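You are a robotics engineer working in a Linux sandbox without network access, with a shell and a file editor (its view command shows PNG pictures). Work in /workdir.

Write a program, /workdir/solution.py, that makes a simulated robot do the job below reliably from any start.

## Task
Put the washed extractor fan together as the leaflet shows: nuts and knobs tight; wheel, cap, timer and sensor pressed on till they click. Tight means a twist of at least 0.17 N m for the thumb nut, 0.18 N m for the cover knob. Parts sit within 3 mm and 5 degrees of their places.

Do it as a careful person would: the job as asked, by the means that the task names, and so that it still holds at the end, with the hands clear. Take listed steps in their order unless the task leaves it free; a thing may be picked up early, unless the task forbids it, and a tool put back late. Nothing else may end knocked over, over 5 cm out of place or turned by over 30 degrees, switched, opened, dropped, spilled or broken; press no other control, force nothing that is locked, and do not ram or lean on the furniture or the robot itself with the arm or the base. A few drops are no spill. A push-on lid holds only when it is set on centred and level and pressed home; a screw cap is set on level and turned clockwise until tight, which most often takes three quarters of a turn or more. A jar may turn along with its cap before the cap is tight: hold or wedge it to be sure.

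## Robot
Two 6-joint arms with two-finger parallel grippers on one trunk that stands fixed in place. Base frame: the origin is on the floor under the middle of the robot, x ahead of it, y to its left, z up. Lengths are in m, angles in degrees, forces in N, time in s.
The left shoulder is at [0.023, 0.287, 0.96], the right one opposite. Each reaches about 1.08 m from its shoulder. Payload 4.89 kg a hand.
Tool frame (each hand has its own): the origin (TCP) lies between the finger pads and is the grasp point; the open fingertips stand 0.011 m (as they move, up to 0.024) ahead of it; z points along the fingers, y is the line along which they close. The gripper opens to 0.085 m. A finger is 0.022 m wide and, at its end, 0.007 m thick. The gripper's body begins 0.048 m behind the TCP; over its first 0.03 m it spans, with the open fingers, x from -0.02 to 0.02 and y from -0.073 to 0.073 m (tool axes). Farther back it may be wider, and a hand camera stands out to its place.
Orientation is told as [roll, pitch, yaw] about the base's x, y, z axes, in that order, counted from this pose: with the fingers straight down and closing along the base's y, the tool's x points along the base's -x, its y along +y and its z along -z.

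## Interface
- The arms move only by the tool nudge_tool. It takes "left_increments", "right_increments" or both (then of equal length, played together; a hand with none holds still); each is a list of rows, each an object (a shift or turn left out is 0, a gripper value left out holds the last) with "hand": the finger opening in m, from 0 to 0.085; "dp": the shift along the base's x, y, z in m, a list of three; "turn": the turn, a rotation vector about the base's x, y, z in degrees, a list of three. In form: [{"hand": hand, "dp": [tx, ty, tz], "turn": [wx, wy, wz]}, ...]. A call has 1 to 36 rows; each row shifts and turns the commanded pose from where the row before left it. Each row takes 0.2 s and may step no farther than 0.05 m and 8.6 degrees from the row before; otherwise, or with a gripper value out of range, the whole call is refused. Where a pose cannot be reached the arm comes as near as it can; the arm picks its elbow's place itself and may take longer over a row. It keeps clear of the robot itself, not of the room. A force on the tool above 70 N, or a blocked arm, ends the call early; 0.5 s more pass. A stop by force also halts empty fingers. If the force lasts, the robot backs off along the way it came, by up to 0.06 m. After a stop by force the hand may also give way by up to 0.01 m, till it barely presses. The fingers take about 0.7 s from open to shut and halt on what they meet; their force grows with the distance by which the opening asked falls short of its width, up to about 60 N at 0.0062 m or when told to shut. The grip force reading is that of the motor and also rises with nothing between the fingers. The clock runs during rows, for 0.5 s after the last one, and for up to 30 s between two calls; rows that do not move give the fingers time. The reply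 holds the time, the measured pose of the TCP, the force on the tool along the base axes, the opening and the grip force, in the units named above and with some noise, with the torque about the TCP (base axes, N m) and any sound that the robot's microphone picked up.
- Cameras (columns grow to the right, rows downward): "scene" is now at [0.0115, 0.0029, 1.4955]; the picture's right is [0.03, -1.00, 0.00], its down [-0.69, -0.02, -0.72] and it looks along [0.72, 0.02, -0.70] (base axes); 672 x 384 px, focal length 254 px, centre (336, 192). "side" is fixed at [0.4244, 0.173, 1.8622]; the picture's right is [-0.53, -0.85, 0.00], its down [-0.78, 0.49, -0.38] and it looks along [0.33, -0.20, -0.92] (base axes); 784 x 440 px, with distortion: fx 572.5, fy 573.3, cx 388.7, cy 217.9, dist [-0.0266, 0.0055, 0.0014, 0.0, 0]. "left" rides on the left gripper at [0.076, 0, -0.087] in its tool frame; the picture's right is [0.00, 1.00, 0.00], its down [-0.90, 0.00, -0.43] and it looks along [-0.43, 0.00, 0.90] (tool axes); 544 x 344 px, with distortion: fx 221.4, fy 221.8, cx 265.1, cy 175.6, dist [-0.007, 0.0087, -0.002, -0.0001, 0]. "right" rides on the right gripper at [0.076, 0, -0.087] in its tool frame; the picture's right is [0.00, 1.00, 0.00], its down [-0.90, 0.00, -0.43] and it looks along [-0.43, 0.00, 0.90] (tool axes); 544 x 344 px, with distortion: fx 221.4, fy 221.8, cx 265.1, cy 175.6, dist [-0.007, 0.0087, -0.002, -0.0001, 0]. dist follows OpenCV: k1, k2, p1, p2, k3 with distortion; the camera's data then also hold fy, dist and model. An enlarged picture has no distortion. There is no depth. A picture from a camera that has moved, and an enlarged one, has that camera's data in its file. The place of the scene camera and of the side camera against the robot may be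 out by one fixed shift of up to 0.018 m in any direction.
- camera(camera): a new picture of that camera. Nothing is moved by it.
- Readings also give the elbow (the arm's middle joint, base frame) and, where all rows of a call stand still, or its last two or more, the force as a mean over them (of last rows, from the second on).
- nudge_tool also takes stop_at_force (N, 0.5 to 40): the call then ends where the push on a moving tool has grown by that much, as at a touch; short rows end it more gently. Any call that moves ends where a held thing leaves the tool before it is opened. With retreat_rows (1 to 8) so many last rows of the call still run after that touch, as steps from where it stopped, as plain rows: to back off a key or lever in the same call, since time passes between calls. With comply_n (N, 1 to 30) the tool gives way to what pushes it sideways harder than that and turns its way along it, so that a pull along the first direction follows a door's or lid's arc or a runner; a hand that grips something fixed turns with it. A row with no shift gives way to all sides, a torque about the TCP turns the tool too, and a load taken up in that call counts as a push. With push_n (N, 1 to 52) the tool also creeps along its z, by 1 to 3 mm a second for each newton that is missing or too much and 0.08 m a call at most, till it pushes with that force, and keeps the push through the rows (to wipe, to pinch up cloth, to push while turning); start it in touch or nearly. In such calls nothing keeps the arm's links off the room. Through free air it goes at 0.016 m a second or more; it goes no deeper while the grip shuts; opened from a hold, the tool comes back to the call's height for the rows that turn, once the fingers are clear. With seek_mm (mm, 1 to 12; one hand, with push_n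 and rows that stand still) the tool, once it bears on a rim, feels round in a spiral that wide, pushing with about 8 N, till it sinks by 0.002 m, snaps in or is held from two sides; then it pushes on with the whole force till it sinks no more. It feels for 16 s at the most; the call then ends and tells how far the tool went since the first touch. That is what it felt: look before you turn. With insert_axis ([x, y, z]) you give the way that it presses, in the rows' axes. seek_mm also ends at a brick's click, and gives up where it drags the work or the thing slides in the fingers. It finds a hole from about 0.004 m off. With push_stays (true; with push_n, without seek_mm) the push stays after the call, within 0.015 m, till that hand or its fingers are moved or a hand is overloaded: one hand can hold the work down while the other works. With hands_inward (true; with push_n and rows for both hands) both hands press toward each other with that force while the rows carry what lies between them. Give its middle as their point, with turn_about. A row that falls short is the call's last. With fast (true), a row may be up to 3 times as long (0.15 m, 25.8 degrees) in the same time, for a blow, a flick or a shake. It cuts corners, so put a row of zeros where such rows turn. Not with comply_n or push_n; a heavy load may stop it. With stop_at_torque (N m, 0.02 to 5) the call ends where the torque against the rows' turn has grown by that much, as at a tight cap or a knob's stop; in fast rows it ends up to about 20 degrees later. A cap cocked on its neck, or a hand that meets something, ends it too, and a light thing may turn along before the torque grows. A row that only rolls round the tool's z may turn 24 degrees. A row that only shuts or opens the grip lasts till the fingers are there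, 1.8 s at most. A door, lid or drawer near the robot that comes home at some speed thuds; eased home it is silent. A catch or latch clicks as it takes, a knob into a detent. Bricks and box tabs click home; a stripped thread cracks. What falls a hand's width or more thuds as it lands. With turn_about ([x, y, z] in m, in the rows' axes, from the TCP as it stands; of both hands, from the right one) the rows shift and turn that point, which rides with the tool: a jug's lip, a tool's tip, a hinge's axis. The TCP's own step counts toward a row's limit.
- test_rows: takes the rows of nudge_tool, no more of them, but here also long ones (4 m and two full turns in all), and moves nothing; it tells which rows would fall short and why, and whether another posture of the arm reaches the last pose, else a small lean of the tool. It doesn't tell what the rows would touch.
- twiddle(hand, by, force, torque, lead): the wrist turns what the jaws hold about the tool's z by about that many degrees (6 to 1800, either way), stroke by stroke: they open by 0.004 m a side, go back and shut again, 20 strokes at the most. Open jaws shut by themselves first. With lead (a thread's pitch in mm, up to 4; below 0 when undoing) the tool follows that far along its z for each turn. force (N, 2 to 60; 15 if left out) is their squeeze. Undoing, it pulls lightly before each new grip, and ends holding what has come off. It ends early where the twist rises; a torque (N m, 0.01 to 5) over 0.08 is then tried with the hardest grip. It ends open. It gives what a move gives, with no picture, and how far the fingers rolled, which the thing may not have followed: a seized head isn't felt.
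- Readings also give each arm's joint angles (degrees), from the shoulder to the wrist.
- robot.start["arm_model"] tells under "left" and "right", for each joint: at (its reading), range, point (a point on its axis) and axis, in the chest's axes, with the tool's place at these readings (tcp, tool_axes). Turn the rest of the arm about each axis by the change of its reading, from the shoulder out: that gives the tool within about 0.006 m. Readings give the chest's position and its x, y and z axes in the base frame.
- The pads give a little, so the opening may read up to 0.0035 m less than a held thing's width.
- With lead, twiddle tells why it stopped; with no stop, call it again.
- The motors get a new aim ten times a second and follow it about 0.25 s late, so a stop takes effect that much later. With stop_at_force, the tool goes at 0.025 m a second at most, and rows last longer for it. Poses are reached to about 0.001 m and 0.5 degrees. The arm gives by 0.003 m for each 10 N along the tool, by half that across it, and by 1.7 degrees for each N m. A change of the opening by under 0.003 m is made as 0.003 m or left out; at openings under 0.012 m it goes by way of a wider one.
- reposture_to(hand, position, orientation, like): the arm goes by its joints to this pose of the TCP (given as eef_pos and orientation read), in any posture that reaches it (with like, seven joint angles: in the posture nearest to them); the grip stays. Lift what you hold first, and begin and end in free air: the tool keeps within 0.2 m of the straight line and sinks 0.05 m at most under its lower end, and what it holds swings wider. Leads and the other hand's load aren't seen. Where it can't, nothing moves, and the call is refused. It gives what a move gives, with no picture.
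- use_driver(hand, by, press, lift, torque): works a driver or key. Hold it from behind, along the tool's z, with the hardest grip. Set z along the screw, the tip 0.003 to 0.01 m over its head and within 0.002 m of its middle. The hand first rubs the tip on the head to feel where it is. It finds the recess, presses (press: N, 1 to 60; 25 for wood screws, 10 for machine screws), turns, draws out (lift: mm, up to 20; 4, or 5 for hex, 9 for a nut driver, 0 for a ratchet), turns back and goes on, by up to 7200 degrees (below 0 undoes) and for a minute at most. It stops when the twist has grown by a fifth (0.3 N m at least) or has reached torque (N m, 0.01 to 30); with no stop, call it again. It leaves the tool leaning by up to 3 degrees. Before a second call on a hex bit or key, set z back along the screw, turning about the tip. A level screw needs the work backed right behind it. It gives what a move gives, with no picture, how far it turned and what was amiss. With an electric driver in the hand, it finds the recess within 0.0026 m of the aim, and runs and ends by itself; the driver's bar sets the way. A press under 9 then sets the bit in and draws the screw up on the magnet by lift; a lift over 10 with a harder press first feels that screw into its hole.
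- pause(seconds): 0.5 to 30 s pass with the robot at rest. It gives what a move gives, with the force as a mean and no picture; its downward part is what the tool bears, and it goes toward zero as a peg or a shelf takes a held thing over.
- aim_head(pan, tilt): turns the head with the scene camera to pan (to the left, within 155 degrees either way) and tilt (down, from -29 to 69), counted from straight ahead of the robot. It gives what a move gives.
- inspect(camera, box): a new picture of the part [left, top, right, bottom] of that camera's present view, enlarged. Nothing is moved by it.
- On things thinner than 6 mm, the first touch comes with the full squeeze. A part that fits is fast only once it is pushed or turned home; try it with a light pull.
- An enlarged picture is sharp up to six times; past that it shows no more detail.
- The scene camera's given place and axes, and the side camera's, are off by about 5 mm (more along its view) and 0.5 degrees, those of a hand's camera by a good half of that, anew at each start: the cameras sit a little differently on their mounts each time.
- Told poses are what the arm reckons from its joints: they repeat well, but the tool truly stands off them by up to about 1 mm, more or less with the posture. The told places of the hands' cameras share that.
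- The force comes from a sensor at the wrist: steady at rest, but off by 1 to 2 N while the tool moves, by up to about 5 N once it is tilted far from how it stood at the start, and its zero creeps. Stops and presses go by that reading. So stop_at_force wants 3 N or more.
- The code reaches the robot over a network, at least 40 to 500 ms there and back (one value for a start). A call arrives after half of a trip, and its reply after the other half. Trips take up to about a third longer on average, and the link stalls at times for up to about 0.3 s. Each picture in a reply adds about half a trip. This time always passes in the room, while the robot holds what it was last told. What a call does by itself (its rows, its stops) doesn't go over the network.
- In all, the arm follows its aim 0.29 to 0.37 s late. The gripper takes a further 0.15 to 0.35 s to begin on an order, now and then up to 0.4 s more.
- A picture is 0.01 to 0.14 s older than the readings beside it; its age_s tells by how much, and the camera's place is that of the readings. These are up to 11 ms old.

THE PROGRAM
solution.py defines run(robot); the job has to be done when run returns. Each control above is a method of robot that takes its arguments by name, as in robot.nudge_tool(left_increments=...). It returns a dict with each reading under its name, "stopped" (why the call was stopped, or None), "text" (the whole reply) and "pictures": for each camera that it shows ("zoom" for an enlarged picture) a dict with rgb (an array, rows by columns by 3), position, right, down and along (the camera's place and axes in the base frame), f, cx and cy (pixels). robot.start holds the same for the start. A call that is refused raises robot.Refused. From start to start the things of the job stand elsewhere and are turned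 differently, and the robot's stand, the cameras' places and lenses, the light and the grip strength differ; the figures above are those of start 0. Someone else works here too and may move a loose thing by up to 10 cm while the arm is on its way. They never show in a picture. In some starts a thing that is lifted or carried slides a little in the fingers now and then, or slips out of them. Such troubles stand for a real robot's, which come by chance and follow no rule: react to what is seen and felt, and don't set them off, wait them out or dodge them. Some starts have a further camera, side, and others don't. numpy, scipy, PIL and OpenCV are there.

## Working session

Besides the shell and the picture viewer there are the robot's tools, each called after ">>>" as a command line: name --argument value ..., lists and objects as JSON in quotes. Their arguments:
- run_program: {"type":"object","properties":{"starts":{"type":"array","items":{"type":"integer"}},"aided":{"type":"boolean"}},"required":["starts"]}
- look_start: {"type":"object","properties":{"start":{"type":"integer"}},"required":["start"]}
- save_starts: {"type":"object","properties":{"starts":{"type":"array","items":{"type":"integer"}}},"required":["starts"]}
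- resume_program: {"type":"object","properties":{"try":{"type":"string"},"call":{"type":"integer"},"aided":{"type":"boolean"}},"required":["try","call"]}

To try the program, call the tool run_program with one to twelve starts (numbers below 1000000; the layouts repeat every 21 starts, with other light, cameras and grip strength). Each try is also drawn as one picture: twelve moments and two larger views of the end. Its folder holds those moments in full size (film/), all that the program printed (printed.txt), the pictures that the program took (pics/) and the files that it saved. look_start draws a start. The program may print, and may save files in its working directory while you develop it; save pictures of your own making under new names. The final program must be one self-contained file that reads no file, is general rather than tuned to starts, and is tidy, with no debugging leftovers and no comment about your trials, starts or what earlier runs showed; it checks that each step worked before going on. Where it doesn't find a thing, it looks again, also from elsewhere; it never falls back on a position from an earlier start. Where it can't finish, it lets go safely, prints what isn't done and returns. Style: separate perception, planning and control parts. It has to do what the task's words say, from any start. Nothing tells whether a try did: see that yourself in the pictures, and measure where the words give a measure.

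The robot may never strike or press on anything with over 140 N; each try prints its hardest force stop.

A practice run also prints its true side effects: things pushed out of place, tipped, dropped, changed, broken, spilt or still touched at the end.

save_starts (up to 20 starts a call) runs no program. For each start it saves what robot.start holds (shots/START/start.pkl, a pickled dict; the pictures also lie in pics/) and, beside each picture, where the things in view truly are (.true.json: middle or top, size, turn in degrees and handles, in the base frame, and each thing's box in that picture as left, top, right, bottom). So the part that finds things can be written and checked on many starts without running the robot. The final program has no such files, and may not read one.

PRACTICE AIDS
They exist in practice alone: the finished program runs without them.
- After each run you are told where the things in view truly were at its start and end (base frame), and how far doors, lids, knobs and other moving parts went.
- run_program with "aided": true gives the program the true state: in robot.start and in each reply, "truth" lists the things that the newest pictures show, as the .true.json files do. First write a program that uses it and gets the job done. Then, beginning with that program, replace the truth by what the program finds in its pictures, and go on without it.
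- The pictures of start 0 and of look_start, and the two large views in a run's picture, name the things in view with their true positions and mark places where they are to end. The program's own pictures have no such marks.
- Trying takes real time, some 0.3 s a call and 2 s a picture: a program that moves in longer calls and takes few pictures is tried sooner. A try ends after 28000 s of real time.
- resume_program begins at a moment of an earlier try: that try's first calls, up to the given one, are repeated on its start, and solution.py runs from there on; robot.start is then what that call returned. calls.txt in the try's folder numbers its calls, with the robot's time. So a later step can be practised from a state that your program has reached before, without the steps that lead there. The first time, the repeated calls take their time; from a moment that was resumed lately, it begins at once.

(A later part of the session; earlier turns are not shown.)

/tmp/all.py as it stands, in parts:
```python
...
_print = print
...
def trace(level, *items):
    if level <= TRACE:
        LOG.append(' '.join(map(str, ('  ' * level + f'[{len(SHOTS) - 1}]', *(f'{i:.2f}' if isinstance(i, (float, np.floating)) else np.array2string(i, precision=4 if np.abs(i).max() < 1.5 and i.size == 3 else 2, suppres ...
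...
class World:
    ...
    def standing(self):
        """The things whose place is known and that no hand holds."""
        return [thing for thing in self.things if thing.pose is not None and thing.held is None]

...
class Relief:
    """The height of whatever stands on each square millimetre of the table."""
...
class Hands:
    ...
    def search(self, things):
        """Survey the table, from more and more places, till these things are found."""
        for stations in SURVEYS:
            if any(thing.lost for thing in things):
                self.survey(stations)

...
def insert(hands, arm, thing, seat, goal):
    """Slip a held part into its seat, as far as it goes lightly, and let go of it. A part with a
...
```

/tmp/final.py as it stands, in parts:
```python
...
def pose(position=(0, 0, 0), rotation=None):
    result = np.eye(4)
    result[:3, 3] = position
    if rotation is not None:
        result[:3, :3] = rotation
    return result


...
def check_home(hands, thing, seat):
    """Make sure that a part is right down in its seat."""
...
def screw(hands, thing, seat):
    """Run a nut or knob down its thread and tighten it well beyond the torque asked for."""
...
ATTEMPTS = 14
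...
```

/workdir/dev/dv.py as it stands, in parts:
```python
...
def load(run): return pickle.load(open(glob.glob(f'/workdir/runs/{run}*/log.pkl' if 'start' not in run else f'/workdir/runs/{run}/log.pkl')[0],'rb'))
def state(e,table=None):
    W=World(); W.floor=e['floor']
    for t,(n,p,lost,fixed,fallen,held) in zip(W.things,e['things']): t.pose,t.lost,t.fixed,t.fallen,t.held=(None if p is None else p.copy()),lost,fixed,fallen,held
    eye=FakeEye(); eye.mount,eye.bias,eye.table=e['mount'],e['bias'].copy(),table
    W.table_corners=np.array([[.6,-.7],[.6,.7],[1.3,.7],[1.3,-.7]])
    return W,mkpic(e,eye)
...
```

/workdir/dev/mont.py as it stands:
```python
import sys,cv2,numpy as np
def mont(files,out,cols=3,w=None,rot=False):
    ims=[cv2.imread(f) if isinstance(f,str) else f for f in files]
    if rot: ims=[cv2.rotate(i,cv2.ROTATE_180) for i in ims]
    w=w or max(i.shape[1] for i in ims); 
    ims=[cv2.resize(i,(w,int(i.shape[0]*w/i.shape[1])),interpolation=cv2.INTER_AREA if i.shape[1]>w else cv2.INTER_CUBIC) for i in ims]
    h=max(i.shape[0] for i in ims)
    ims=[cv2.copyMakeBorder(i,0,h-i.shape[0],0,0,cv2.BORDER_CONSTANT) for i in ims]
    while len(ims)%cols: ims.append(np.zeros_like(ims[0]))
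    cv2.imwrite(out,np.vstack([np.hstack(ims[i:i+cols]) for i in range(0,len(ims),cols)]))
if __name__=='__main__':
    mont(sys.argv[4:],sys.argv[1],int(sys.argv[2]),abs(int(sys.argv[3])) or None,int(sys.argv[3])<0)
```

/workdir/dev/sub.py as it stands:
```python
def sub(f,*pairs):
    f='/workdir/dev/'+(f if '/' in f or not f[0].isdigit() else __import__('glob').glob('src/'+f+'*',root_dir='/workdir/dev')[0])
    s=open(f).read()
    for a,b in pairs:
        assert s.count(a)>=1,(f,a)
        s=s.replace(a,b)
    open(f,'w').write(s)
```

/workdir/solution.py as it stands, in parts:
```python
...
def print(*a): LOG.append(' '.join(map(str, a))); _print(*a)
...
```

```bash
cd /workdir/dev && cat > /tmp/a.py <<'E'
from dv import *
import dv,glob,re
NM={'thumb nut':'thumb nut','cap':'shaft cap','knob':'cover knob','wheel':'blower wheel','motor':'fan motor','timer':'timer module','sensor':'humidity sensor','filter':'filter cassette','cover':'fan cover'}
rows=[]
for d in sorted(glob.glob('/workdir/runs/03*_start*')):
    run=d.split('/')[-1]
    try: T=open(d+'/trace.txt').read().split('\n')
    except: continue
    if not any('left the tool' in l for l in T): continue
    L=load(run); name=None
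    for i,l in enumerate(T):
        m=re.search(r'\] plan (thumb nut|\w+) ',l)
        if m: name=m.group(1)
        if 'left the tool' in l and 'push_n' not in l:
            k=int(re.search(r'\[(\d+)\]',l).group(1))
            e=re.search(r'(left|right) ([\d.]+) (\d+) (\{.*?\})? \[(.*?)\].*row (\d+)',l); b=np.array(e.group(5).split(),float)
            W,_=state(L[k]); 
            before=[t['centre'] for t in (L[k]['truth'] or []) if t['name']==NM[name]]
            fixedp=[t.middle for t in W.things if t.kind.name==name and t.pose is not None]
            after=None
            for e2 in L[k+1:k+16]:
                c=[t for t in (e2['truth'] or []) if t['name']==NM[name]]
                if name in('thumb nut','knob'):
                    old=[np.array(t['centre']) for e0 in L[:k+1] for t in (e0['truth'] or []) if t['name']==NM[name]]
                    c=[t for t in c if min(np.linalg.norm(o-t['centre']) for o in old)>0.002]
                if c: after=c[0]
                if c and e2 is not L[k+1]: break
            rel=Relief(W.floor,[t for t in W.standing() if t.kind.name!=name or t.fixed])
            under=[(rel.under(b[None],r)[0]-W.floor)*1e3 for r in (0.001,0.02)]
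            rows.append((name,b[2],run,under,None if after is None else (np.linalg.norm(np.array(after['centre'][:2])-b[:2]),after['centre'][2],after.get('tilt'))))
for r in sorted(rows,key=lambda r:(r[0],r[1])): dv._print('%-10s z %.3f %-13s under %3.0f %3.0f'%(r[0],r[1],r[2],*r[3]), None if r[4] is None else 'went %.3f z %.3f tilt %s'%r[4])
E
python -c "import sys; sys.path.insert(0,'.'); exec(open('/tmp/a.py').read())" | cut -c1-200
```

```text
cap        z 0.782 031_start19   under   0   0 went 0.045 z 0.746 tilt 0
cap        z 0.838 036_start210  under   0   0 went 0.047 z 0.746 tilt 0
cap        z 0.882 036_start203  under  24  39 went 0.515 z 0.009 tilt 90
cap        z 0.893 036_start200  under  24  24 went 0.065 z 0.006 tilt 0
cover      z 0.919 034_start73   under   0   0 went 0.067 z 0.798 tilt 0
cover      z 0.948 035_start88   under   0   0 went 0.001 z 0.798 tilt 0
cover      z 0.978 035_start88   under   0   0 went 0.014 z 0.798 tilt 0
cover      z 1.018 034_start63   under   0   0 went 0.088 z 0.798 tilt 0
filter     z 0.812 031_start4    under   0   0 went 0.035 z 0.765 tilt 0
filter     z 0.812 033_start31   under   0   0 went 0.103 z 0.765 tilt 0
filter     z 0.812 032_start1    under   0   0 went 0.062 z 0.765 tilt 0
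filter     z 0.814 033_start46   under   0   0 went 0.019 z 0.765 tilt 0
filter     z 0.822 034_start67   under   0   0 went 0.043 z 0.765 tilt 0
filter     z 0.846 033_start35   under   0   0 went 0.031 z 0.747 tilt 90
filter     z 0.846 033_start3    under   0   0 went 0.081 z 0.765 tilt 0
filter     z 0.846 035_start84   under   0   0 went 0.087 z 0.765 tilt 0
filter     z 0.897 030_start2    under  39  39 went 0.003 z 0.795 tilt 14
knob       z 0.783 034_start65   under   0   0 went 0.081 z 0.750 tilt 0
knob       z 0.854 030_start10   under   0   0 went 0.028 z 0.755 tilt 90
knob       z 0.874 030_start10   under   0   0 went 0.021 z 0.750 tilt 180
knob       z 0.900 034_start69   under   0   0 went 0.053 z 0.753 tilt 41
knob       z 0.920 035_start84   under   0   0 went 0.034 z 0.750 tilt 180
motor      z 0.839 034_start69   under   0   0 went 0.106 z 0.784 tilt 0
motor      z 0.854 036_start210  under   0  24 went 0.064 z 0.784 tilt 0
sensor     z 0.792 035_start88   under   0   0 went 0.019 z 0.749 tilt 90
sensor     z 0.823 035_start82   under   0   0 went 0.015 z 0.749 tilt 90
sensor     z 0.833 033_start31   under  24  24 went 0.144 z 0.749 tilt 90
sensor     z 0.835 032_start15   under  20  24 went 0.093 z 0.749 tilt 90
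thumb nut  z 0.770 031_start15   under   0   0 None
thumb nut  z 0.796 030_start0    under   0   0 went 0.022 z 0.753 tilt 90
thumb nut  z 0.801 033_start40   under   0   0 went 0.040 z 0.753 tilt 90
thumb nut  z 0.806 032_start8    under   0   0 went 0.062 z 0.746 tilt 0
thumb nut  z 0.807 032_start3    under   0  25 went 0.096 z 0.746 tilt 180
thumb nut  z 0.818 032_start0    under   0   0 went 0.043 z 0.746 tilt 0
thumb nut  z 0.822 035_start79   under   0   0 went 0.098 z 0.746 tilt 180
thumb nut  z 0.822 032_start3    under   0  20 went 0.067 z 0.746 tilt 0
thumb nut  z 0.849 035_start79   under  24  37 went 0.053 z 0.746 tilt 0
thumb nut  z 0.854 031_start15   under  24  24 went 0.087 z 0.746 tilt 180
thumb nut  z 0.855 030_start0    under   0   0 went 0.048 z 0.746 tilt 180
timer      z 0.799 033_start55   under   0   0 went 0.111 z 0.758 tilt 90
timer      z 0.817 030_start1    under   0   0 went 0.016 z 0.753 tilt 90
timer      z 0.830 030_start9    under   0   0 went 0.014 z 0.753 tilt 90
timer      z 0.830 033_start40   under   0   0 went 0.149 z 0.758 tilt 90
timer      z 0.838 035_start84   under   0  24 went 0.068 z 0.757 tilt 0
wheel      z 0.828 031_start10   under   0   0 went 0.049 z 0.756 tilt 0
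wheel      z 0.843 033_start15   under   0   0 went 0.073 z 0.756 tilt 0
wheel      z 0.895 031_start3    under 112 112 None
wheel      z 0.897 033_start31   under 112 112 went 0.001 z 0.829 tilt 0
```

```bash
cd /workdir/dev && python final.py /workdir/solution.py && cat src/00_head.py src/10_geometry.py src/38_eye.py && grep -n "trace\|LOG\|SHOTS\|STEPS\b\|pickle\|truth\|open(" /workdir/solution.py
```

```text
2291 lines
used once: ['run']
debug words: ['time.']
"""Puts the extractor fan together as its leaflet shows.

The parts of the program, in their order:
  geometry and models  what the fan's parts and the gripper look like
  perception           finding and measuring them in the pictures of the hand cameras
  planning             reach, clearance, grasps and paths
  control              moving the arms, and the skills built on that
  the job              the leaflet's steps, each one checked
"""

import math
import re
from collections import namedtuple
from dataclasses import dataclass, field
from functools import cached_property, lru_cache, partial
from itertools import product

import cv2
import numpy as np
from scipy.spatial import ConvexHull
from scipy.spatial.transform import Rotation


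class Setback(Exception):
    """A step did not go as planned."""


# ======================================================================================
# Geometry: poses are 4 x 4 matrices, lengths are in m, angles in degrees
# ======================================================================================

MM = 0.001
UP = np.array([0.0, 0.0, 1.0])
TOOL_DOWN = np.diag([-1.0, 1.0, -1.0])


def unit(v):
    v = np.asarray(v, float)
    return v / np.maximum(np.linalg.norm(v, axis=-1, keepdims=True), 1e-12)


def turn(vector):
    """The rotation matrix of a rotation vector."""
    return cv2.Rodrigues(np.radians(np.asarray(vector, float)))[0]


def turn_vector(rotation):
    return Rotation.from_matrix(rotation).as_rotvec(degrees=True)


def rot_x(angle):
    return turn([angle, 0, 0])


def rot_y(angle):
    return turn([0, angle, 0])


def rot_z(angle):
    return turn([0, 0, angle])


def pose(position=(0, 0, 0), rotation=None):
    result = np.eye(4)
    result[:3, 3] = position
    if rotation is not None:
        result[:3, :3] = rotation
    return result


def inverse(frame):
    return pose(-frame[:3, :3].T @ frame[:3, 3], frame[:3, :3].T)


def apply(frame, points):
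    return np.asarray(points, float) @ frame[:3, :3].T + frame[:3, 3]


def shifted(frame, shift):
    return pose(frame[:3, 3] + shift, frame[:3, :3])


def small_pose(six):
    """The pose of a shift in mm and a rotation vector."""
    return pose(np.asarray(six[:3]) * MM, turn(six[3:6]))


def wrap(angle, period=360.0):
    return (angle + period / 2) % period - period / 2


def heading(vector):
    return math.degrees(math.atan2(vector[1], vector[0]))


def angle_between(a, b):
    return math.degrees(math.acos(np.clip(unit(a) @ unit(b), -1, 1)))


def swing(a, b):
    """The least rotation that takes one direction to another."""
    axis = np.cross(a, b)
    return turn(unit(axis if np.linalg.norm(axis) > 1e-9 else np.roll(a, 1)) * angle_between(a, b))


def turned_about(frame, point, rotation):
    return pose(point + rotation @ (frame[:3, 3] - point), rotation @ frame[:3, :3])


def tool_rotation(yaw, pitch=0.0):
    """Fingers down, then pitched about their closing line and turned about the vertical."""
    return rot_z(yaw) @ rot_y(pitch) @ TOOL_DOWN


class Eye:
    """The camera on one hand, with what is known of its errors: how it is mounted, how it sees
    the table's green, and the bias by which the hand stands off its told place."""

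    def __init__(self, robot, arm):
        self.robot, self.arm = robot, arm
        self.mount, self.bias = CAMERA_MOUNT, np.zeros(3)
        self.lens = self._picture(robot.start["pictures"][arm.side])
        self.table = table_colour(self.lens)

    def _picture(self, data):
        return Picture(data, self.arm.reading("eef_pos"), self.arm.gap, self)

    def wide(self):
        picture = self._picture(self.robot.camera(camera=self.arm.side)["pictures"][self.arm.side])
        table = table_colour(picture)
        self.table = self.table if table is None else table
        return picture

    def zoom(self, points, margin):
        """An enlarged picture of some points and so much round them."""
        size = self.lens.size
        seen = apply(inverse(self.arm.tool @ self.mount), points)
        pixels = np.clip(self.lens.project(seen), 0, size)
        extent = np.ptp(pixels, axis=0) + 2 * margin * self.lens.f / max(np.median(seen[:, 2]), 0.05)
        half = size / 2 * np.clip((extent / size).max(), 1 / 6, 1)
        middle = np.clip((pixels.min(0) + pixels.max(0)) / 2, half, size - half)
        box = [int(round(edge)) for edge in (*(middle - half), *(middle + half))]
        return self._picture(self.robot.inspect(camera=self.arm.side, box=box)["pictures"]["zoom"])
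535:LEAFLET_STEPS = (
2279:    steps = list(LEAFLET_STEPS)
```

```bash
cd /workdir/dev && cat final.py; sed -n '/^# The job/,$p' /workdir/solution.py | tail -40; grep -n "^# [A-Z]" /workdir/solution.py
```

```text
import glob,re,sys,ast
src=''.join(open(f).read() for f in sorted(glob.glob('/workdir/dev/src/*.py')) if not re.search(r'/(01|02|99)_',f))
src='\n'.join(l for l in src.split('\n') if not re.match(r'\s*(for .*: )?trace\(|\s*notes = ',l))
src=src.replace('LEAFLET_STEPS[:STEPS]','LEAFLET_STEPS').rstrip('\n')+'\n'
src=re.sub(r'\n{4,}','\n\n\n',src)
tree=ast.parse(src)
out=sys.argv[1] if len(sys.argv)>1 else '/tmp/final.py'
open(out,'w').write(src)
L=src.split('\n'); print(len(L),'lines')
for i,l in enumerate(L):
    if len(l)>120: print(i+1,len(l),l.strip()[:60])
names=re.findall(r'[A-Za-z_]\w*',src)
import collections; C=collections.Counter(names)
defs=[n.name for n in ast.walk(tree) if isinstance(n,(ast.FunctionDef,ast.ClassDef))]+[t.id for n in tree.body if isinstance(n,ast.Assign) for tt in n.targets for t in ast.walk(tt) if isinstance(t,ast.Name)]+[a.asname or a.name for n in tree.body if isinstance(n,(ast.Import,ast.ImportFrom)) for a in n.names]
print('used once:',[d for d in defs if C[d]<2])
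for f in ast.walk(tree):
    if isinstance(f,ast.FunctionDef):
        st={n.id for n in ast.walk(f) if isinstance(n,ast.Name) and isinstance(n.ctx,ast.Store)}|{a.arg for a in f.args.args}; ld={n.id for n in ast.walk(f) if isinstance(n,ast.Name) and isinstance(n.ctx,ast.Load)}
        if st-ld-{'_','self','cls'}: print('unused in',f.name,st-ld-{'_'})
print('debug words:',[w for w in ('trace','truth','pickle','STEPS]','SHOTS','LOG','time.') if w in src])
        except Setback as setback:
            if attempt == ATTEMPTS - 1:
                raise
            print(f"Trying again: {setback}")


def get_ready(hands):
    """Find the things, and calibrate both hands on the base plate."""
    for arm in hands.arms:
        hands.park(arm)
    hands.search(hands.world.things)
    if hands.world.plate.lost:
        raise Setback("the base plate is nowhere to be seen")
    for arm in reversed(hands.arms):
        hands.calibrate(arm)


def withdraw(hands):
    """Leave the hands empty and clear of the work."""
    try:
        persist(hands, lambda: free_hand(hands))
        persist(hands, lambda: hands.working and hands.park(hands.working))
    except Setback as setback:
        print(f"The hands are not clear: {setback}")


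def run(robot):
    hands = Hands(robot, World())
    steps = list(LEAFLET_STEPS)
    try:
        persist(hands, partial(get_ready, hands))
        while steps:
            seat = steps[0]
            if seat.kind is WHEEL:
                persist(hands, partial(measure_base, hands, seat))
            persist(hands, partial(fit_part, hands, choose(hands.world, seat), seat))
            steps.pop(0)
    except Setback as setback:
        print(f"Giving up: {setback}. Not fitted: {', '.join(seat.kind.name for seat in steps)}.")
    withdraw(hands)
29:# Geometry: poses are 4 x 4 matrices, lengths are in m, angles in degrees
116:# Shapes: wire models for finding things, with the solids that hide the wires
288:# Models of the fan's parts (mm, from the middle of each one's underside) and of the gripper
395:# The kinds of things on the table
548:# Perception: pictures, and fitting shapes to the edges in them
722:# Perception: finding things by their paint and outline
905:# Perception: what is known of the things on the table
1204:# Planning: where an arm reaches
1275:# Planning: room for the hand
1377:# Planning: grasps, transfers and flights
1705:# Control: one arm
1802:# Control: moving and looking among the things
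1935:# Control: skills
2178:# The job
```

```bash
cd /workdir/dev && python - <<'E'
from sub import sub
sub('00',('from scipy.spatial import ConvexHull\n','from scipy.spatial import ConvexHull, QhullError\n'),
 ('''    """A step did not go as planned."""
''','''    """A step did not go as planned."""


# a step also counts as failed where a fit or a plan breaks down on degenerate numbers
FAILURES = (Setback, ArithmeticError, LookupError, ValueError, QhullError, cv2.error)
'''))
sub('70',('''    """Run a nut or knob down its thread and tighten it well beyond the torque asked for."""''','''    """Run a nut or knob down its thread and tighten it well beyond the torque asked for; gives the twist reached."""'''),
 ('''                thing.pose[2, 3] = home[2, 3]
                return
''','''                thing.pose[2, 3] = home[2, 3]
                return twist
'''))
sub('80',('''    if seat.torque is not None:
        screw(hands, thing, seat)
    check_home(hands, thing, seat)
''','''    state = "clicked" if thing.clicked else "seated"
    if seat.torque is not None:
        state = f"tight at {screw(hands, thing, seat):.2f} N m"
    check_home(hands, thing, seat)
    print(f"{thing.kind.name}: {state}")
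'''),
 ('''        except Setback as setback:
            if attempt == ATTEMPTS - 1:''','''        except FAILURES as setback:
            if attempt == ATTEMPTS - 1:'''),
 ('''    except Setback as setback:
        print(f"The hands''','''    except FAILURES as setback:
        print(f"The hands'''),
 ('''    except Setback as setback:
        print(f"Giving up''','''    except FAILURES as setback:
        print(f"Giving up'''))
E
cat src/99_debug*; python final.py /workdir/solution.py && cd /tmp && python -c "
import importlib.util as u; s=u.spec_from_file_location('s','/workdir/solution.py'); m=u.module_from_spec(s); import sys; sys.modules['s']=m; s.loader.exec_module(m); print(m.FAILURES, m.ATTEMPTS)"; md5sum /workdir/solution.py
```

```text
_run, _Picture = run, Picture.__init__
def _init(self, data, told, gap, eye):
    _Picture(self, data, told, gap, eye)
    w = WORLD[0]
    SHOTS.append(dict(pic=data, pos=told, gap=gap, hand=eye.arm.side, mount=eye.mount, bias=eye.bias.copy(), floor=w.floor, truth=TRUTH[0],
        things=[(t.kind.name, None if t.pose is None else t.pose.copy(), t.lost, t.fixed, t.fallen, t.held) for t in w.things]))
Picture.__init__ = _init
WORLD, _World = [None], World.__init__
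def _winit(self):
    _World(self); WORLD[0] = self
World.__init__ = _winit
def run(robot):
    t0 = time.time()
    try:
        _run(Recorder(robot))
    except Exception:
        import traceback; print(traceback.format_exc()[-400:])
    finally:
        pickle.dump(SHOTS, open('log.pkl', 'wb')); open('trace.txt', 'w').write('\n'.join(LOG) + '\n'); print('real', round(time.time() - t0), 'cpu', round(time.process_time()))


SABOTAGE = 0
import random
_carry, DROPPED = Hands.carry, {}
def carry(self, arm, thing, target):
    if SABOTAGE and thing not in DROPPED:
        DROPPED[thing] = rng = random.Random(str(arm.tool.round(4).tolist()))
        if rng.random() < SABOTAGE:
            poses = self.planner(thing).carry(arm, arm.linkage.leaned(target, 0.003))
            rows = [dict(r) for r in arm.rows(poses)] + [dict(STILL) for _ in range(3)]
            at = rng.randrange(1, len(rows) - 3)
            rows[at]["hand"] = min(arm.gap + 0.012, 0.085)
            where = (arm.tool @ thing.held)[:3, 3] + np.sum([r["dp"] for r in rows[:at + 1]], 0)
            arm.play(rows[:at + 4] + [STILL, STILL, {"hand": 0}, STILL])
            trace(0, 'SABOTAGE', thing.kind.name, at, len(rows), where)
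            raise Setback("sabotage")
    return _carry(self, arm, thing, target)
Hands.carry = carry
_persist = persist
def persist(hands, step):
    try: return _persist(hands, step)
    except Setback as setback:
        if not SABOTAGE or getattr(step, 'func', None) is not fit_part: raise
        print('FAILED', step.args[1].kind.name, setback); _persist(hands, lambda: free_hand(hands))
        step.args[1].fixed = True


DRAGTEST = 0
if DRAGTEST:
    def _run(robot):
        hands = Hands(robot, World())
        persist(hands, partial(get_ready, hands))
        for thing in hands.world.things[3:10] + hands.world.things[11:12] + hands.world.things[1:2]:
            try:
                hands.look_round(thing.middle); hands.examine(thing, thing.middle)
                before = thing.middle
                drag(hands, thing); planned = thing.middle - before
                hands.find_again(thing)
                print(thing.kind.name, 'planned', (planned / MM).round(), 'went', ((thing.middle - before) / MM).round(), 'up', thing.pose[2, 2].round(2))
            except Setback as setback:
                print(thing.kind.name, setback)
        withdraw(hands)
2297 lines
used once: ['run']
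debug words: ['time.']
(<class 's.Setback'>, <class 'ArithmeticError'>, <class 'LookupError'>, <class 'ValueError'>, <class 'scipy.spatial._qhull.QhullError'>, <class 'cv2.error'>) 14
4df784ffa1e9ebb11a3caf40784df19c  /workdir/solution.py
```

>>> run_program --starts '[20,300,301,302,303,304,305,306,307,308,309,310]'

```text
start 20: the program ran to its end; ended at 1606 s after 524 calls; force stops 0; side effects: none; picture: runs/037_start20/film.png
truly, at the start (base frame, m): fan motor middle [0.668, -0.19, 0.784], turned 76.0 degrees; filter cassette middle [0.594, -0.384, 0.765], turned 170.0 degrees; fan cover middle [0.87, 0.163, 0.798], turned -178.0 degrees; thumb nut middle [0.749, -0.291, 0.746], turned -113.0 degrees; thumb nut middle [0.643, -0.365, 0.746], turned 17.0 degrees; blower wheel middle [0.939, -0.396, 0.756], turned -69.0 degrees; shaft cap middle [0.7, -0.411, 0.746], turned 86.0 degrees; timer module middle [0.658, 0.145, 0.753], turned -41.0 degrees; humidity sensor middle [0.801, -0.332, 0.749], turned 83.0 degrees; cover knob middle [0.667, 0.302, 0.75], turned 17.0 degrees; cover knob middle [0.719, 0.333, 0.75], turned -10.0 degrees
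truly, at the end (base frame, m): fan motor middle [0.765, -0.034, 0.808], turned 90.0 degrees; filter cassette middle [0.727, -0.102, 0.789], turned -90.0 degrees; fan cover middle [0.764, -0.05, 0.822], turned 90.0 degrees; thumb nut middle [0.807, -0.034, 0.803], turned -107.0 degrees; thumb nut middle [0.723, -0.034, 0.803], turned -6.0 degrees; blower wheel middle [0.765, -0.034, 0.829], turned -55.0 degrees; shaft cap middle [0.765, -0.034, 0.851], turned 116.0 degrees; timer module middle [0.815, -0.11, 0.781], turned -90.0 degrees; humidity sensor middle [0.817, 0.028, 0.781], turned -119.0 degrees; cover knob middle [0.765, 0.042, 0.873], turned -16.0 degrees; cover knob middle [0.765, -0.142, 0.873], turned -76.0 degrees
motor: seated
Trying again: something slipped from the right hand
thumb nut: tight at 0.33 N m
thumb nut: tight at 0.38 N m
wheel: clicked
cap: clicked
sensor: clicked
Trying again: something slipped from the left hand
timer: clicked
filter: seated
Trying again: the cover is not where it was
cover: seated
knob: tight at 0.49 N m
knob: tight at 0.46 N m

start 300: the program ran to its end; ended at 1425 s after 463 calls; force stops 0; side effects: none; picture: runs/037_start300/film.png
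truly, at the start (base frame, m): fan motor middle [0.913, 0.004, 0.784], turned -2.0 degrees; filter cassette middle [0.683, -0.271, 0.765], turned -60.0 degrees; fan cover middle [0.791, 0.294, 0.798], turned 98.0 degrees; thumb nut middle [0.63, 0.029, 0.746], turned -177.0 degrees; thumb nut middle [0.923, -0.079, 0.746], turned 6.0 degrees; blower wheel middle [0.644, -0.149, 0.756], turned 123.0 degrees; shaft cap middle [0.744, -0.179, 0.746], turned 169.0 degrees; timer module middle [0.819, -0.305, 0.753], turned -169.0 degrees; humidity sensor middle [0.622, -0.295, 0.749], turned -74.0 degrees; cover knob middle [0.624, 0.217, 0.75], turned 170.0 degrees; cover knob middle [0.662, 0.377, 0.75], turned -98.0 degrees
truly, at the end (base frame, m): fan motor middle [0.765, 0.015, 0.808], turned 90.0 degrees; filter cassette middle [0.727, -0.052, 0.789], turned 90.0 degrees; fan cover middle [0.764, 0.0, 0.822], turned 90.0 degrees; thumb nut middle [0.723, 0.016, 0.803], turned 151.0 degrees; thumb nut middle [0.807, 0.016, 0.803], turned -17.0 degrees; blower wheel middle [0.765, 0.015, 0.829], turned 138.0 degrees; shaft cap middle [0.765, 0.015, 0.851], turned 169.0 degrees; timer module middle [0.815, -0.06, 0.781], turned -90.0 degrees; humidity sensor middle [0.817, 0.078, 0.781], turned -122.0 degrees; cover knob middle [0.765, 0.092, 0.873], turned 135.0 degrees; cover knob middle [0.765, -0.092, 0.873], turned -171.0 degrees
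motor: seated
thumb nut: tight at 0.31 N m
thumb nut: tight at 0.43 N m
wheel: clicked
cap: clicked
sensor: clicked
timer: clicked
filter: seated
cover: seated
knob: tight at 0.50 N m
knob: tight at 0.49 N m

start 301: the program ran to its end; ended at 1656 s after 533 calls; force stops 0; side effects: none; picture: runs/037_start301/film.png
truly, at the start (base frame, m): fan motor middle [0.733, -0.49, 0.784], turned 0.0 degrees; filter cassette middle [0.597, -0.376, 0.765], turned -21.0 degrees; fan cover middle [0.849, 0.216, 0.798], turned -177.0 degrees; thumb nut middle [0.642, -0.205, 0.746], turned -6.0 degrees; thumb nut middle [0.667, -0.262, 0.746], turned -96.0 degrees; blower wheel middle [0.726, -0.359, 0.756], turned -100.0 degrees; shaft cap middle [0.607, -0.146, 0.746], turned -14.0 degrees; timer module middle [0.816, -0.248, 0.753], turned -94.0 degrees; humidity sensor middle [0.883, -0.193, 0.749], turned 97.0 degrees; cover knob middle [0.643, 0.281, 0.75], turned -119.0 degrees; cover knob middle [0.754, 0.087, 0.75], turned 8.0 degrees
truly, at the end (base frame, m): fan motor middle [0.765, -0.035, 0.808], turned 90.0 degrees; filter cassette middle [0.727, -0.102, 0.789], turned 90.0 degrees; fan cover middle [0.764, -0.05, 0.822], turned 90.0 degrees; thumb nut middle [0.807, -0.034, 0.803], turned -13.0 degrees; thumb nut middle [0.723, -0.034, 0.803], turned -118.0 degrees; blower wheel middle [0.765, -0.035, 0.829], turned -86.0 degrees; shaft cap middle [0.765, -0.035, 0.851], turned -120.0 degrees; timer module middle [0.815, -0.11, 0.781], turned -91.0 degrees; humidity sensor middle [0.817, 0.028, 0.781], turned -60.0 degrees; cover knob middle [0.765, -0.142, 0.873], turned 175.0 degrees; cover knob middle [0.765, 0.042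, 0.873], turned 67.0 degrees
Trying again: something slipped from the right hand
motor: seated
thumb nut: tight at 0.37 N m
thumb nut: tight at 0.34 N m
wheel: clicked
cap: clicked
sensor: clicked
timer: clicked
filter: seated
Trying again: the cover does not go into its seat
cover: seated
knob: tight at 0.46 N m
knob: tight at 0.42 N m

start 302: the program ran to its end; ended at 1515 s after 500 calls; force stops 0; side effects: none; picture: runs/037_start302/film.png
truly, at the start (base frame, m): fan motor middle [0.906, -0.032, 0.784], turned -142.0 degrees; filter cassette middle [0.822, -0.227, 0.765], turned -62.0 degrees; fan cover middle [0.88, 0.334, 0.798], turned 89.0 degrees; thumb nut middle [0.781, -0.133, 0.746], turned -15.0 degrees; thumb nut middle [0.714, -0.281, 0.746], turned -14.0 degrees; blower wheel middle [0.593, -0.305, 0.756], turned -19.0 degrees; shaft cap middle [0.699, -0.342, 0.746], turned -162.0 degrees; timer module middle [0.718, -0.122, 0.753], turned 112.0 degrees; humidity sensor middle [0.606, 0.158, 0.749], turned -170.0 degrees; cover knob middle [0.678, 0.202, 0.75], turned -166.0 degrees; cover knob middle [0.695, 0.256, 0.75], turned 105.0 degrees
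truly, at the end (base frame, m): fan motor middle [0.765, 0.065, 0.808], turned -90.0 degrees; filter cassette middle [0.727, -0.002, 0.789], turned 90.0 degrees; fan cover middle [0.764, 0.049, 0.822], turned -90.0 degrees; thumb nut middle [0.807, 0.066, 0.803], turned -2.0 degrees; thumb nut middle [0.723, 0.066, 0.803], turned -27.0 degrees; blower wheel middle [0.765, 0.065, 0.829], turned 11.0 degrees; shaft cap middle [0.765, 0.065, 0.851], turned -132.0 degrees; timer module middle [0.815, -0.01, 0.781], turned -90.0 degrees; humidity sensor middle [0.817, 0.128, 0.781], turned 147.0 degrees; cover knob middle [0.765, 0.142, 0.873], turned -167.0 degrees; cover knob middle [0.765, -0.042, 0.873], turned 55.0 degrees
motor: seated
thumb nut: tight at 0.53 N m
thumb nut: tight at 0.52 N m
wheel: clicked
cap: clicked
sensor: clicked
timer: clicked
filter: seated
cover: seated
knob: tight at 0.50 N m
knob: tight at 0.45 N m

start 303: the program ran to its end; ended at 1312 s after 463 calls; force stops 0; side effects: none; picture: runs/037_start303/film.png
truly, at the start (base frame, m): fan motor middle [0.687, -0.226, 0.784], turned 172.0 degrees; filter cassette middle [0.689, -0.342, 0.765], turned 123.0 degrees; fan cover middle [0.877, 0.296, 0.798], turned -91.0 degrees; thumb nut middle [0.894, 0.091, 0.746], turned -43.0 degrees; thumb nut middle [0.719, -0.402, 0.746], turned -24.0 degrees; blower wheel middle [0.867, -0.239, 0.756], turned -17.0 degrees; shaft cap middle [0.609, -0.021, 0.746], turned 113.0 degrees; timer module middle [0.742, -0.11, 0.753], turned 95.0 degrees; humidity sensor middle [0.617, -0.069, 0.749], turned 179.0 degrees; cover knob middle [0.708, 0.207, 0.75], turned 76.0 degrees; cover knob middle [0.734, 0.366, 0.75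], turned 121.0 degrees
truly, at the end (base frame, m): fan motor middle [0.765, 0.066, 0.808], turned -90.0 degrees; filter cassette middle [0.728, -0.001, 0.789], turned -90.0 degrees; fan cover middle [0.765, 0.05, 0.822], turned 90.0 degrees; thumb nut middle [0.807, 0.066, 0.803], turned -77.0 degrees; thumb nut middle [0.723, 0.066, 0.803], turned -25.0 degrees; blower wheel middle [0.765, 0.066, 0.829], turned 13.0 degrees; shaft cap middle [0.765, 0.066, 0.851], turned 128.0 degrees; timer module middle [0.815, -0.01, 0.781], turned -90.0 degrees; humidity sensor middle [0.817, 0.128, 0.781], turned -107.0 degrees; cover knob middle [0.765, 0.142, 0.873], turned 126.0 degrees; cover knob middle [0.765, -0.042, 0.873], turned 50.0 degrees
motor: seated
thumb nut: tight at 0.42 N m
thumb nut: tight at 0.37 N m
wheel: clicked
cap: clicked
sensor: clicked
timer: clicked
filter: seated
Trying again: the cover is not where it was
cover: seated
knob: tight at 0.50 N m
knob: tight at 0.50 N m

start 304: the program ran to its end; ended at 1939 s after 593 calls; force stops 0; side effects: none; picture: runs/037_start304/film.png
truly, at the start (base frame, m): fan motor middle [0.959, -0.228, 0.784], turned -13.0 degrees; filter cassette middle [0.744, -0.375, 0.765], turned -109.0 degrees; fan cover middle [0.84, 0.271, 0.798], turned -18.0 degrees; thumb nut middle [0.918, 0.002, 0.746], turned -134.0 degrees; thumb nut middle [0.686, -0.338, 0.746], turned -180.0 degrees; blower wheel middle [0.722, -0.215, 0.756], turned 147.0 degrees; shaft cap middle [0.758, -0.438, 0.746], turned 40.0 degrees; timer module middle [0.621, 0.016, 0.753], turned 17.0 degrees; humidity sensor middle [0.696, -0.478, 0.749], turned -105.0 degrees; cover knob middle [0.616,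 0.156, 0.75], turned 4.0 degrees; cover knob middle [0.645, 0.224, 0.75], turned 23.0 degrees
truly, at the end (base frame, m): fan motor middle [0.766, 0.015, 0.808], turned 90.0 degrees; filter cassette middle [0.727, -0.052, 0.789], turned -90.0 degrees; fan cover middle [0.764, 0.001, 0.822], turned -90.0 degrees; thumb nut middle [0.807, 0.016, 0.803], turned -138.0 degrees; thumb nut middle [0.723, 0.016, 0.803], turned -173.0 degrees; blower wheel middle [0.766, 0.015, 0.829], turned 162.0 degrees; shaft cap middle [0.766, 0.015, 0.851], turned -176.0 degrees; timer module middle [0.815, -0.06, 0.781], turned 90.0 degrees; humidity sensor middle [0.817, 0.078, 0.781], turned -76.0 degrees; cover knob middle [0.765, 0.092, 0.873], turned -16.0 degrees; cover knob middle [0.765, -0.092, 0.873], turned -24.0 degrees
motor: seated
thumb nut: tight at 0.38 N m
thumb nut: tight at 0.41 N m
wheel: clicked
Trying again: something slipped from the right hand
cap: clicked
Trying again: something slipped from the left hand
sensor: clicked
Trying again: something slipped from the left hand
timer: clicked
filter: seated
Trying again: the cover is not where it was
cover: seated
knob: tight at 0.37 N m
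knob: tight at 0.46 N m

start 305: the program ran to its end; ended at 1435 s after 480 calls; force stops 0; side effects: none; picture: runs/037_start305/film.png
truly, at the start (base frame, m): fan motor middle [0.882, -0.151, 0.784], turned -79.0 degrees; filter cassette middle [0.89, -0.431, 0.765], turned 20.0 degrees; fan cover middle [0.876, 0.214, 0.798], turned -29.0 degrees; thumb nut middle [0.648, -0.367, 0.746], turned 131.0 degrees; thumb nut middle [0.661, 0.037, 0.746], turned 96.0 degrees; blower wheel middle [0.773, -0.296, 0.756], turned 32.0 degrees; shaft cap middle [0.639, -0.182, 0.746], turned -162.0 degrees; timer module middle [0.906, -0.069, 0.753], turned -116.0 degrees; humidity sensor middle [0.698, -0.169, 0.749], turned -115.0 degrees; cover knob middle [0.701, 0.356, 0.75], turned -177.0 degrees; cover knob middle [0.679, 0.266, 0.75], turned 145.0 degrees
truly, at the end (base frame, m): fan motor middle [0.765, 0.016, 0.808], turned -90.0 degrees; filter cassette middle [0.727, -0.052, 0.789], turned 90.0 degrees; fan cover middle [0.764, 0.0, 0.822], turned -90.0 degrees; thumb nut middle [0.723, 0.016, 0.803], turned 125.0 degrees; thumb nut middle [0.807, 0.016, 0.803], turned 75.0 degrees; blower wheel middle [0.765, 0.016, 0.829], turned 69.0 degrees; shaft cap middle [0.765, 0.016, 0.851], turned -147.0 degrees; timer module middle [0.815, -0.06, 0.781], turned -90.0 degrees; humidity sensor middle [0.817, 0.078, 0.781], turned 60.0 degrees; cover knob middle [0.765, -0.092, 0.873], turned 108.0 degrees; cover knob middle [0.765, 0.092, 0.873], turned 107.0 degrees
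motor: seated
thumb nut: tight at 0.38 N m
thumb nut: tight at 0.41 N m
wheel: clicked
cap: clicked
sensor: clicked
timer: clicked
filter: seated
Trying again: the cover is not where it was
cover: seated
knob: tight at 0.56 N m
knob: tight at 0.48 N m

start 306: the program ran to its end; ended at 1664 s after 572 calls; force stops 0; side effects: none; picture: runs/037_start306/film.png
truly, at the start (base frame, m): fan motor middle [0.907, -0.049, 0.784], turned 130.0 degrees; filter cassette middle [0.734, -0.426, 0.765], turned 155.0 degrees; fan cover middle [0.836, 0.367, 0.798], turned -80.0 degrees; thumb nut middle [0.593, 0.017, 0.746], turned -24.0 degrees; thumb nut middle [0.628, -0.267, 0.746], turned -7.0 degrees; blower wheel middle [0.913, -0.268, 0.756], turned -34.0 degrees; shaft cap middle [0.814, -0.316, 0.746], turned 76.0 degrees; timer module middle [0.767, -0.254, 0.753], turned 42.0 degrees; humidity sensor middle [0.629, -0.045, 0.749], turned 117.0 degrees; cover knob middle [0.692, -0.175, 0.75], turned -152.0 degrees; cover knob middle [0.624, 0.206, 0.75], turned 45.0 degrees
truly, at the end (base frame, m): fan motor middle [0.765, 0.017, 0.808], turned 90.0 degrees; filter cassette middle [0.726, -0.052, 0.789], turned -90.0 degrees; fan cover middle [0.765, 0.001, 0.822], turned -90.0 degrees; thumb nut middle [0.807, 0.016, 0.803], turned -133.0 degrees; thumb nut middle [0.723, 0.016, 0.803], turned -20.0 degrees; blower wheel middle [0.765, 0.017, 0.829], turned -4.0 degrees; shaft cap middle [0.765, 0.017, 0.851], turned -134.0 degrees; timer module middle [0.815, -0.06, 0.781], turned -90.0 degrees; humidity sensor middle [0.817, 0.078, 0.781], turned 45.0 degrees; cover knob middle [0.765, -0.092, 0.873], turned -162.0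 degrees; cover knob middle [0.765, 0.092, 0.873], turned 155.0 degrees
motor: seated
Trying again: something slipped from the right hand
Trying again: the thumb nut is not where it was
thumb nut: tight at 0.51 N m
thumb nut: tight at 0.41 N m
wheel: clicked
cap: clicked
sensor: clicked
timer: clicked
filter: seated
cover: seated
knob: tight at 0.44 N m
knob: tight at 0.46 N m

start 307: the program ran to its end; ended at 1285 s after 443 calls; force stops 0; side effects: none; picture: runs/037_start307/film.png
truly, at the start (base frame, m): fan motor middle [0.95, -0.077, 0.784], turned 159.0 degrees; filter cassette middle [0.658, -0.094, 0.765], turned 59.0 degrees; fan cover middle [0.819, 0.425, 0.798], turned 163.0 degrees; thumb nut middle [0.605, -0.024, 0.746], turned 23.0 degrees; thumb nut middle [0.708, -0.321, 0.746], turned 165.0 degrees; blower wheel middle [0.899, -0.317, 0.756], turned -128.0 degrees; shaft cap middle [0.73, -0.169, 0.746], turned -108.0 degrees; timer module middle [0.899, 0.141, 0.753], turned -169.0 degrees; humidity sensor middle [0.876, -0.165, 0.749], turned -82.0 degrees; cover knob middle [0.728, 0.258, 0.75], turned 180.0 degrees; cover knob middle [0.633, 0.108, 0.75], turned -52.0 degrees
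truly, at the end (base frame, m): fan motor middle [0.764, 0.116, 0.808], turned 90.0 degrees; filter cassette middle [0.727, 0.048, 0.789], turned 90.0 degrees; fan cover middle [0.765, 0.101, 0.822], turned 90.0 degrees; thumb nut middle [0.807, 0.116, 0.803], turned 16.0 degrees; thumb nut middle [0.723, 0.116, 0.803], turned 153.0 degrees; blower wheel middle [0.764, 0.116, 0.829], turned -99.0 degrees; shaft cap middle [0.764, 0.116, 0.851], turned 176.0 degrees; timer module middle [0.815, 0.04, 0.781], turned -90.0 degrees; humidity sensor middle [0.817, 0.178, 0.781], turned -104.0 degrees; cover knob middle [0.765, 0.192, 0.873], turned -133.0 degrees; cover knob middle [0.765, 0.008, 0.873], turned -86.0 degrees
motor: seated
thumb nut: tight at 0.46 N m
thumb nut: tight at 0.35 N m
wheel: clicked
cap: clicked
sensor: clicked
timer: clicked
filter: seated
Trying again: the cover is not where it was
cover: seated
knob: tight at 0.47 N m
knob: tight at 0.48 N m

start 308: the program ran to its end; ended at 1264 s after 448 calls; force stops 0; side effects: none; picture: runs/037_start308/film.png
truly, at the start (base frame, m): fan motor middle [0.749, -0.333, 0.784], turned 59.0 degrees; filter cassette middle [0.738, -0.515, 0.765], turned 44.0 degrees; fan cover middle [0.792, 0.238, 0.798], turned -13.0 degrees; thumb nut middle [0.916, -0.278, 0.746], turned 150.0 degrees; thumb nut middle [0.617, -0.353, 0.746], turned 45.0 degrees; blower wheel middle [0.915, -0.432, 0.756], turned 6.0 degrees; shaft cap middle [0.572, -0.296, 0.746], turned -107.0 degrees; timer module middle [0.619, -0.172, 0.753], turned -49.0 degrees; humidity sensor middle [0.654, -0.063, 0.749], turned -134.0 degrees; cover knob middle [0.673, 0.088, 0.75], turned -38.0 degrees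; cover knob middle [0.604, -0.1, 0.75], turned -172.0 degrees
truly, at the end (base frame, m): fan motor middle [0.764, -0.084, 0.808], turned 90.0 degrees; filter cassette middle [0.727, -0.152, 0.789], turned 90.0 degrees; fan cover middle [0.765, -0.099, 0.822], turned -90.0 degrees; thumb nut middle [0.807, -0.084, 0.803], turned 140.0 degrees; thumb nut middle [0.723, -0.084, 0.803], turned 20.0 degrees; blower wheel middle [0.764, -0.084, 0.829], turned 36.0 degrees; shaft cap middle [0.764, -0.084, 0.851], turned -91.0 degrees; timer module middle [0.815, -0.16, 0.781], turned -90.0 degrees; humidity sensor middle [0.817, -0.022, 0.781], turned 164.0 degrees; cover knob middle [0.765, -0.008, 0.873], turned -77.0 degrees; cover knob middle [0.765, -0.192, 0.873], turned 132.0 degrees
motor: seated
thumb nut: tight at 0.43 N m
thumb nut: tight at 0.37 N m
wheel: clicked
cap: clicked
sensor: clicked
timer: clicked
filter: seated
cover: seated
knob: tight at 0.53 N m
knob: tight at 0.55 N m

start 309: the program ran to its end; ended at 2780 s after 1033 calls; force stops 0; side effects: fan knob on the floor; picture: runs/037_start309/film.png
truly, at the start (base frame, m): fan motor middle [0.737, -0.53, 0.784], turned -92.0 degrees; filter cassette middle [0.787, -0.458, 0.765], turned -42.0 degrees; fan cover middle [0.867, 0.264, 0.798], turned 107.0 degrees; thumb nut middle [0.721, -0.227, 0.746], turned -54.0 degrees; thumb nut middle [0.748, -0.113, 0.746], turned 69.0 degrees; blower wheel middle [0.939, -0.435, 0.756], turned 7.0 degrees; shaft cap middle [0.858, -0.495, 0.746], turned 123.0 degrees; timer module middle [0.836, -0.3, 0.753], turned 2.0 degrees; humidity sensor middle [0.893, -0.254, 0.749], turned 92.0 degrees; cover knob middle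 [0.763, 0.098, 0.75], turned 119.0 degrees; cover knob middle [0.718, 0.23, 0.75], turned -36.0 degrees
truly, at the end (base frame, m): fan motor middle [0.865, -0.084, 0.808], turned -90.0 degrees; filter cassette middle [0.827, -0.152, 0.789], turned 90.0 degrees; fan cover middle [0.865, -0.099, 0.822], turned 90.0 degrees; thumb nut middle [0.823, -0.084, 0.803], turned -61.0 degrees; thumb nut middle [0.907, -0.084, 0.803], turned 40.0 degrees; blower wheel middle [0.865, -0.084, 0.829], turned 37.0 degrees; shaft cap middle [0.865, -0.084, 0.851], turned 152.0 degrees; timer module middle [0.915, -0.16, 0.781], turned -91.0 degrees; humidity sensor middle [0.917, -0.022, 0.781], turned -149.0 degrees; cover knob middle [0.865, -0.008, 0.873], turned 87.0 degrees; cover knob middle [0.237, 0.543, 0.015], turned 108.0 degrees
motor: seated
thumb nut: tight at 0.41 N m
thumb nut: tight at 0.39 N m
wheel: clicked
cap: clicked
sensor: clicked
timer: clicked
filter: seated
cover: seated
knob: tight at 0.46 N m
Trying again: something slipped from the right hand
Trying again: the knob is nowhere to be seen
Trying again: the knob is nowhere to be seen
Trying again: the knob is nowhere to be seen
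Trying again: the knob is nowhere to be seen
Trying again: the knob is nowhere to be seen
Trying again: the knob is nowhere to be seen
Trying again: the knob is nowhere to be seen
Trying again: the knob is nowhere to be seen
Trying again: the knob is nowhere to be seen
Trying again: the knob is nowhere to be seen
Trying again: the knob is nowhere to be seen
Trying again: the knob is nowhere to be seen
Giving up: the knob is nowhere to be seen. Not fitted: knob.

start 310: the program ran to its end; ended at 1358 s after 472 calls; force stops 0; side effects: none; picture: runs/037_start310/film.png
truly, at the start (base frame, m): fan motor middle [0.901, -0.175, 0.784], turned -58.0 degrees; filter cassette middle [0.861, -0.363, 0.765], turned -104.0 degrees; fan cover middle [0.888, 0.283, 0.798], turned 165.0 degrees; thumb nut middle [0.645, -0.322, 0.746], turned -2.0 degrees; thumb nut middle [0.786, -0.227, 0.746], turned 163.0 degrees; blower wheel middle [0.717, -0.544, 0.756], turned 128.0 degrees; shaft cap middle [0.61, -0.16, 0.746], turned -83.0 degrees; timer module middle [0.781, -0.381, 0.753], turned -151.0 degrees; humidity sensor middle [0.716, -0.236, 0.749], turned 3.0 degrees; cover knob middle [0.676, 0.187, 0.75], turned -119.0 degrees; cover knob middle [0.946, -0.025, 0.75], turned 18.0 degrees
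truly, at the end (base frame, m): fan motor middle [0.765, -0.034, 0.808], turned -89.0 degrees; filter cassette middle [0.727, -0.102, 0.789], turned -90.0 degrees; fan cover middle [0.764, -0.048, 0.822], turned 90.0 degrees; thumb nut middle [0.723, -0.034, 0.803], turned -22.0 degrees; thumb nut middle [0.807, -0.034, 0.803], turned 163.0 degrees; blower wheel middle [0.765, -0.034, 0.829], turned 158.0 degrees; shaft cap middle [0.765, -0.034, 0.851], turned -82.0 degrees; timer module middle [0.815, -0.11, 0.781], turned -90.0 degrees; humidity sensor middle [0.817, 0.028, 0.781], turned -150.0 degrees; cover knob middle [0.765, 0.042, 0.873], turned -131.0 degrees; cover knob middle [0.765, -0.142, 0.873], turned -50.0 degrees
motor: seated
thumb nut: tight at 0.36 N m
Trying again: the thumb nut is not where it was
thumb nut: tight at 0.44 N m
wheel: clicked
cap: clicked
sensor: clicked
timer: clicked
filter: seated
cover: seated
knob: tight at 0.49 N m
knob: tight at 0.48 N m
```

View /workdir/runs/037_start20/film.png

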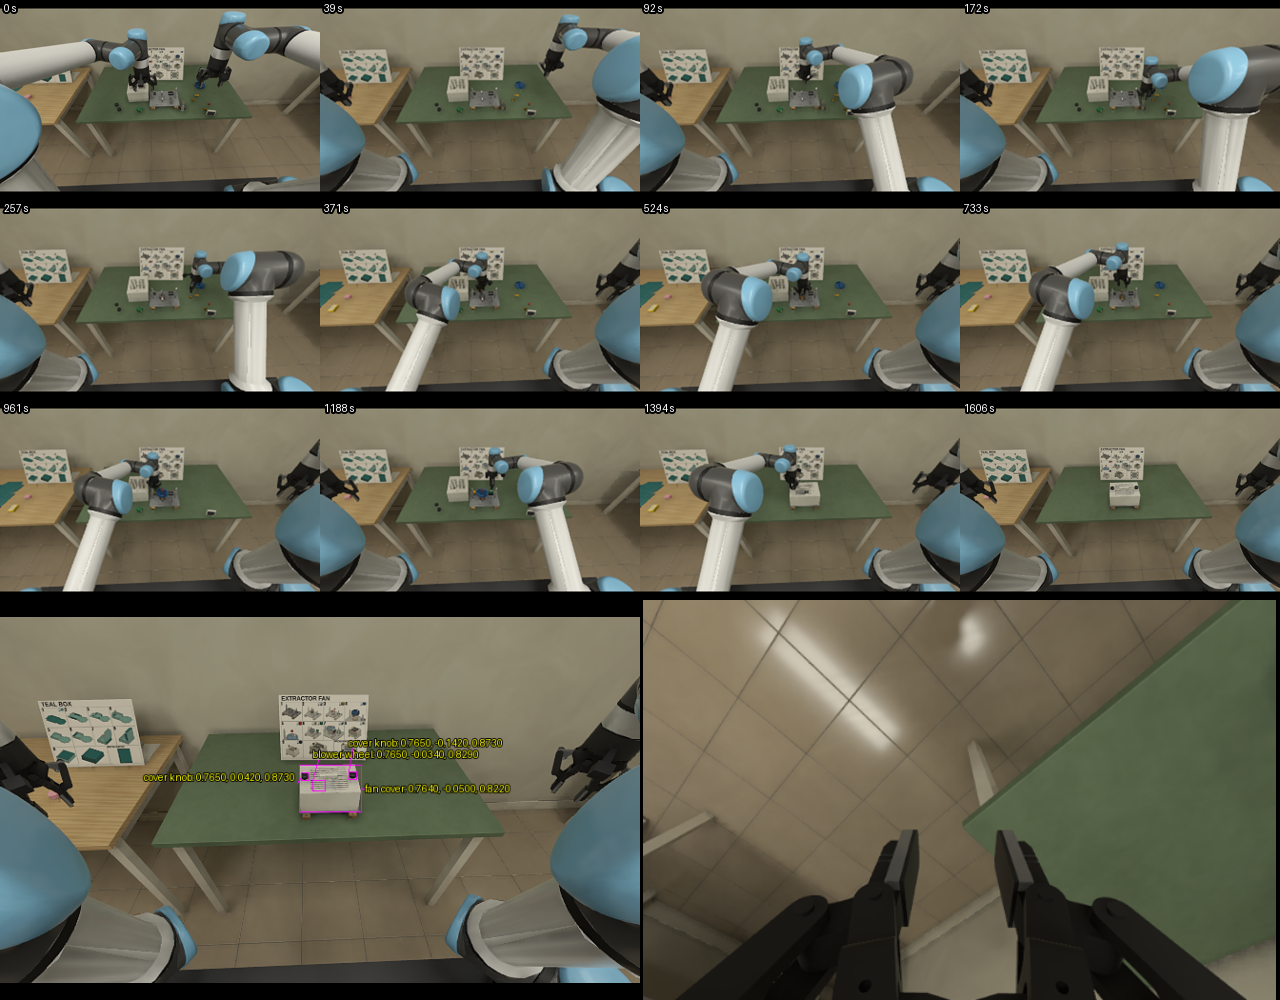

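```bash
cd /workdir/runs/037_start309 && ls; ls pics | wc -l; ls pics | head -8; head -5 calls.txt | cut -c1-250; grep -n -i "left the tool\|thud" calls.txt | cut -c1-300 | head; cat printed.txt | head -14
```

```text
calls.txt
film
film.png
pics
printed.txt
solution.py
742
000_left.json
000_left.png
000_right.json
000_right.png
000_scene.json
000_scene.png
000_side.json
000_side.png
1 4.7 s nudge_tool
2 8.6 s nudge_tool
3 14.0 s nudge_tool
4 14.2 s camera
5 17.5 s nudge_tool
motor: seated
thumb nut: tight at 0.41 N m
thumb nut: tight at 0.39 N m
wheel: clicked
cap: clicked
sensor: clicked
timer: clicked
filter: seated
cover: seated
knob: tight at 0.46 N m
Trying again: something slipped from the right hand
Trying again: the knob is nowhere to be seen
Trying again: the knob is nowhere to be seen
Trying again: the knob is nowhere to be seen
```

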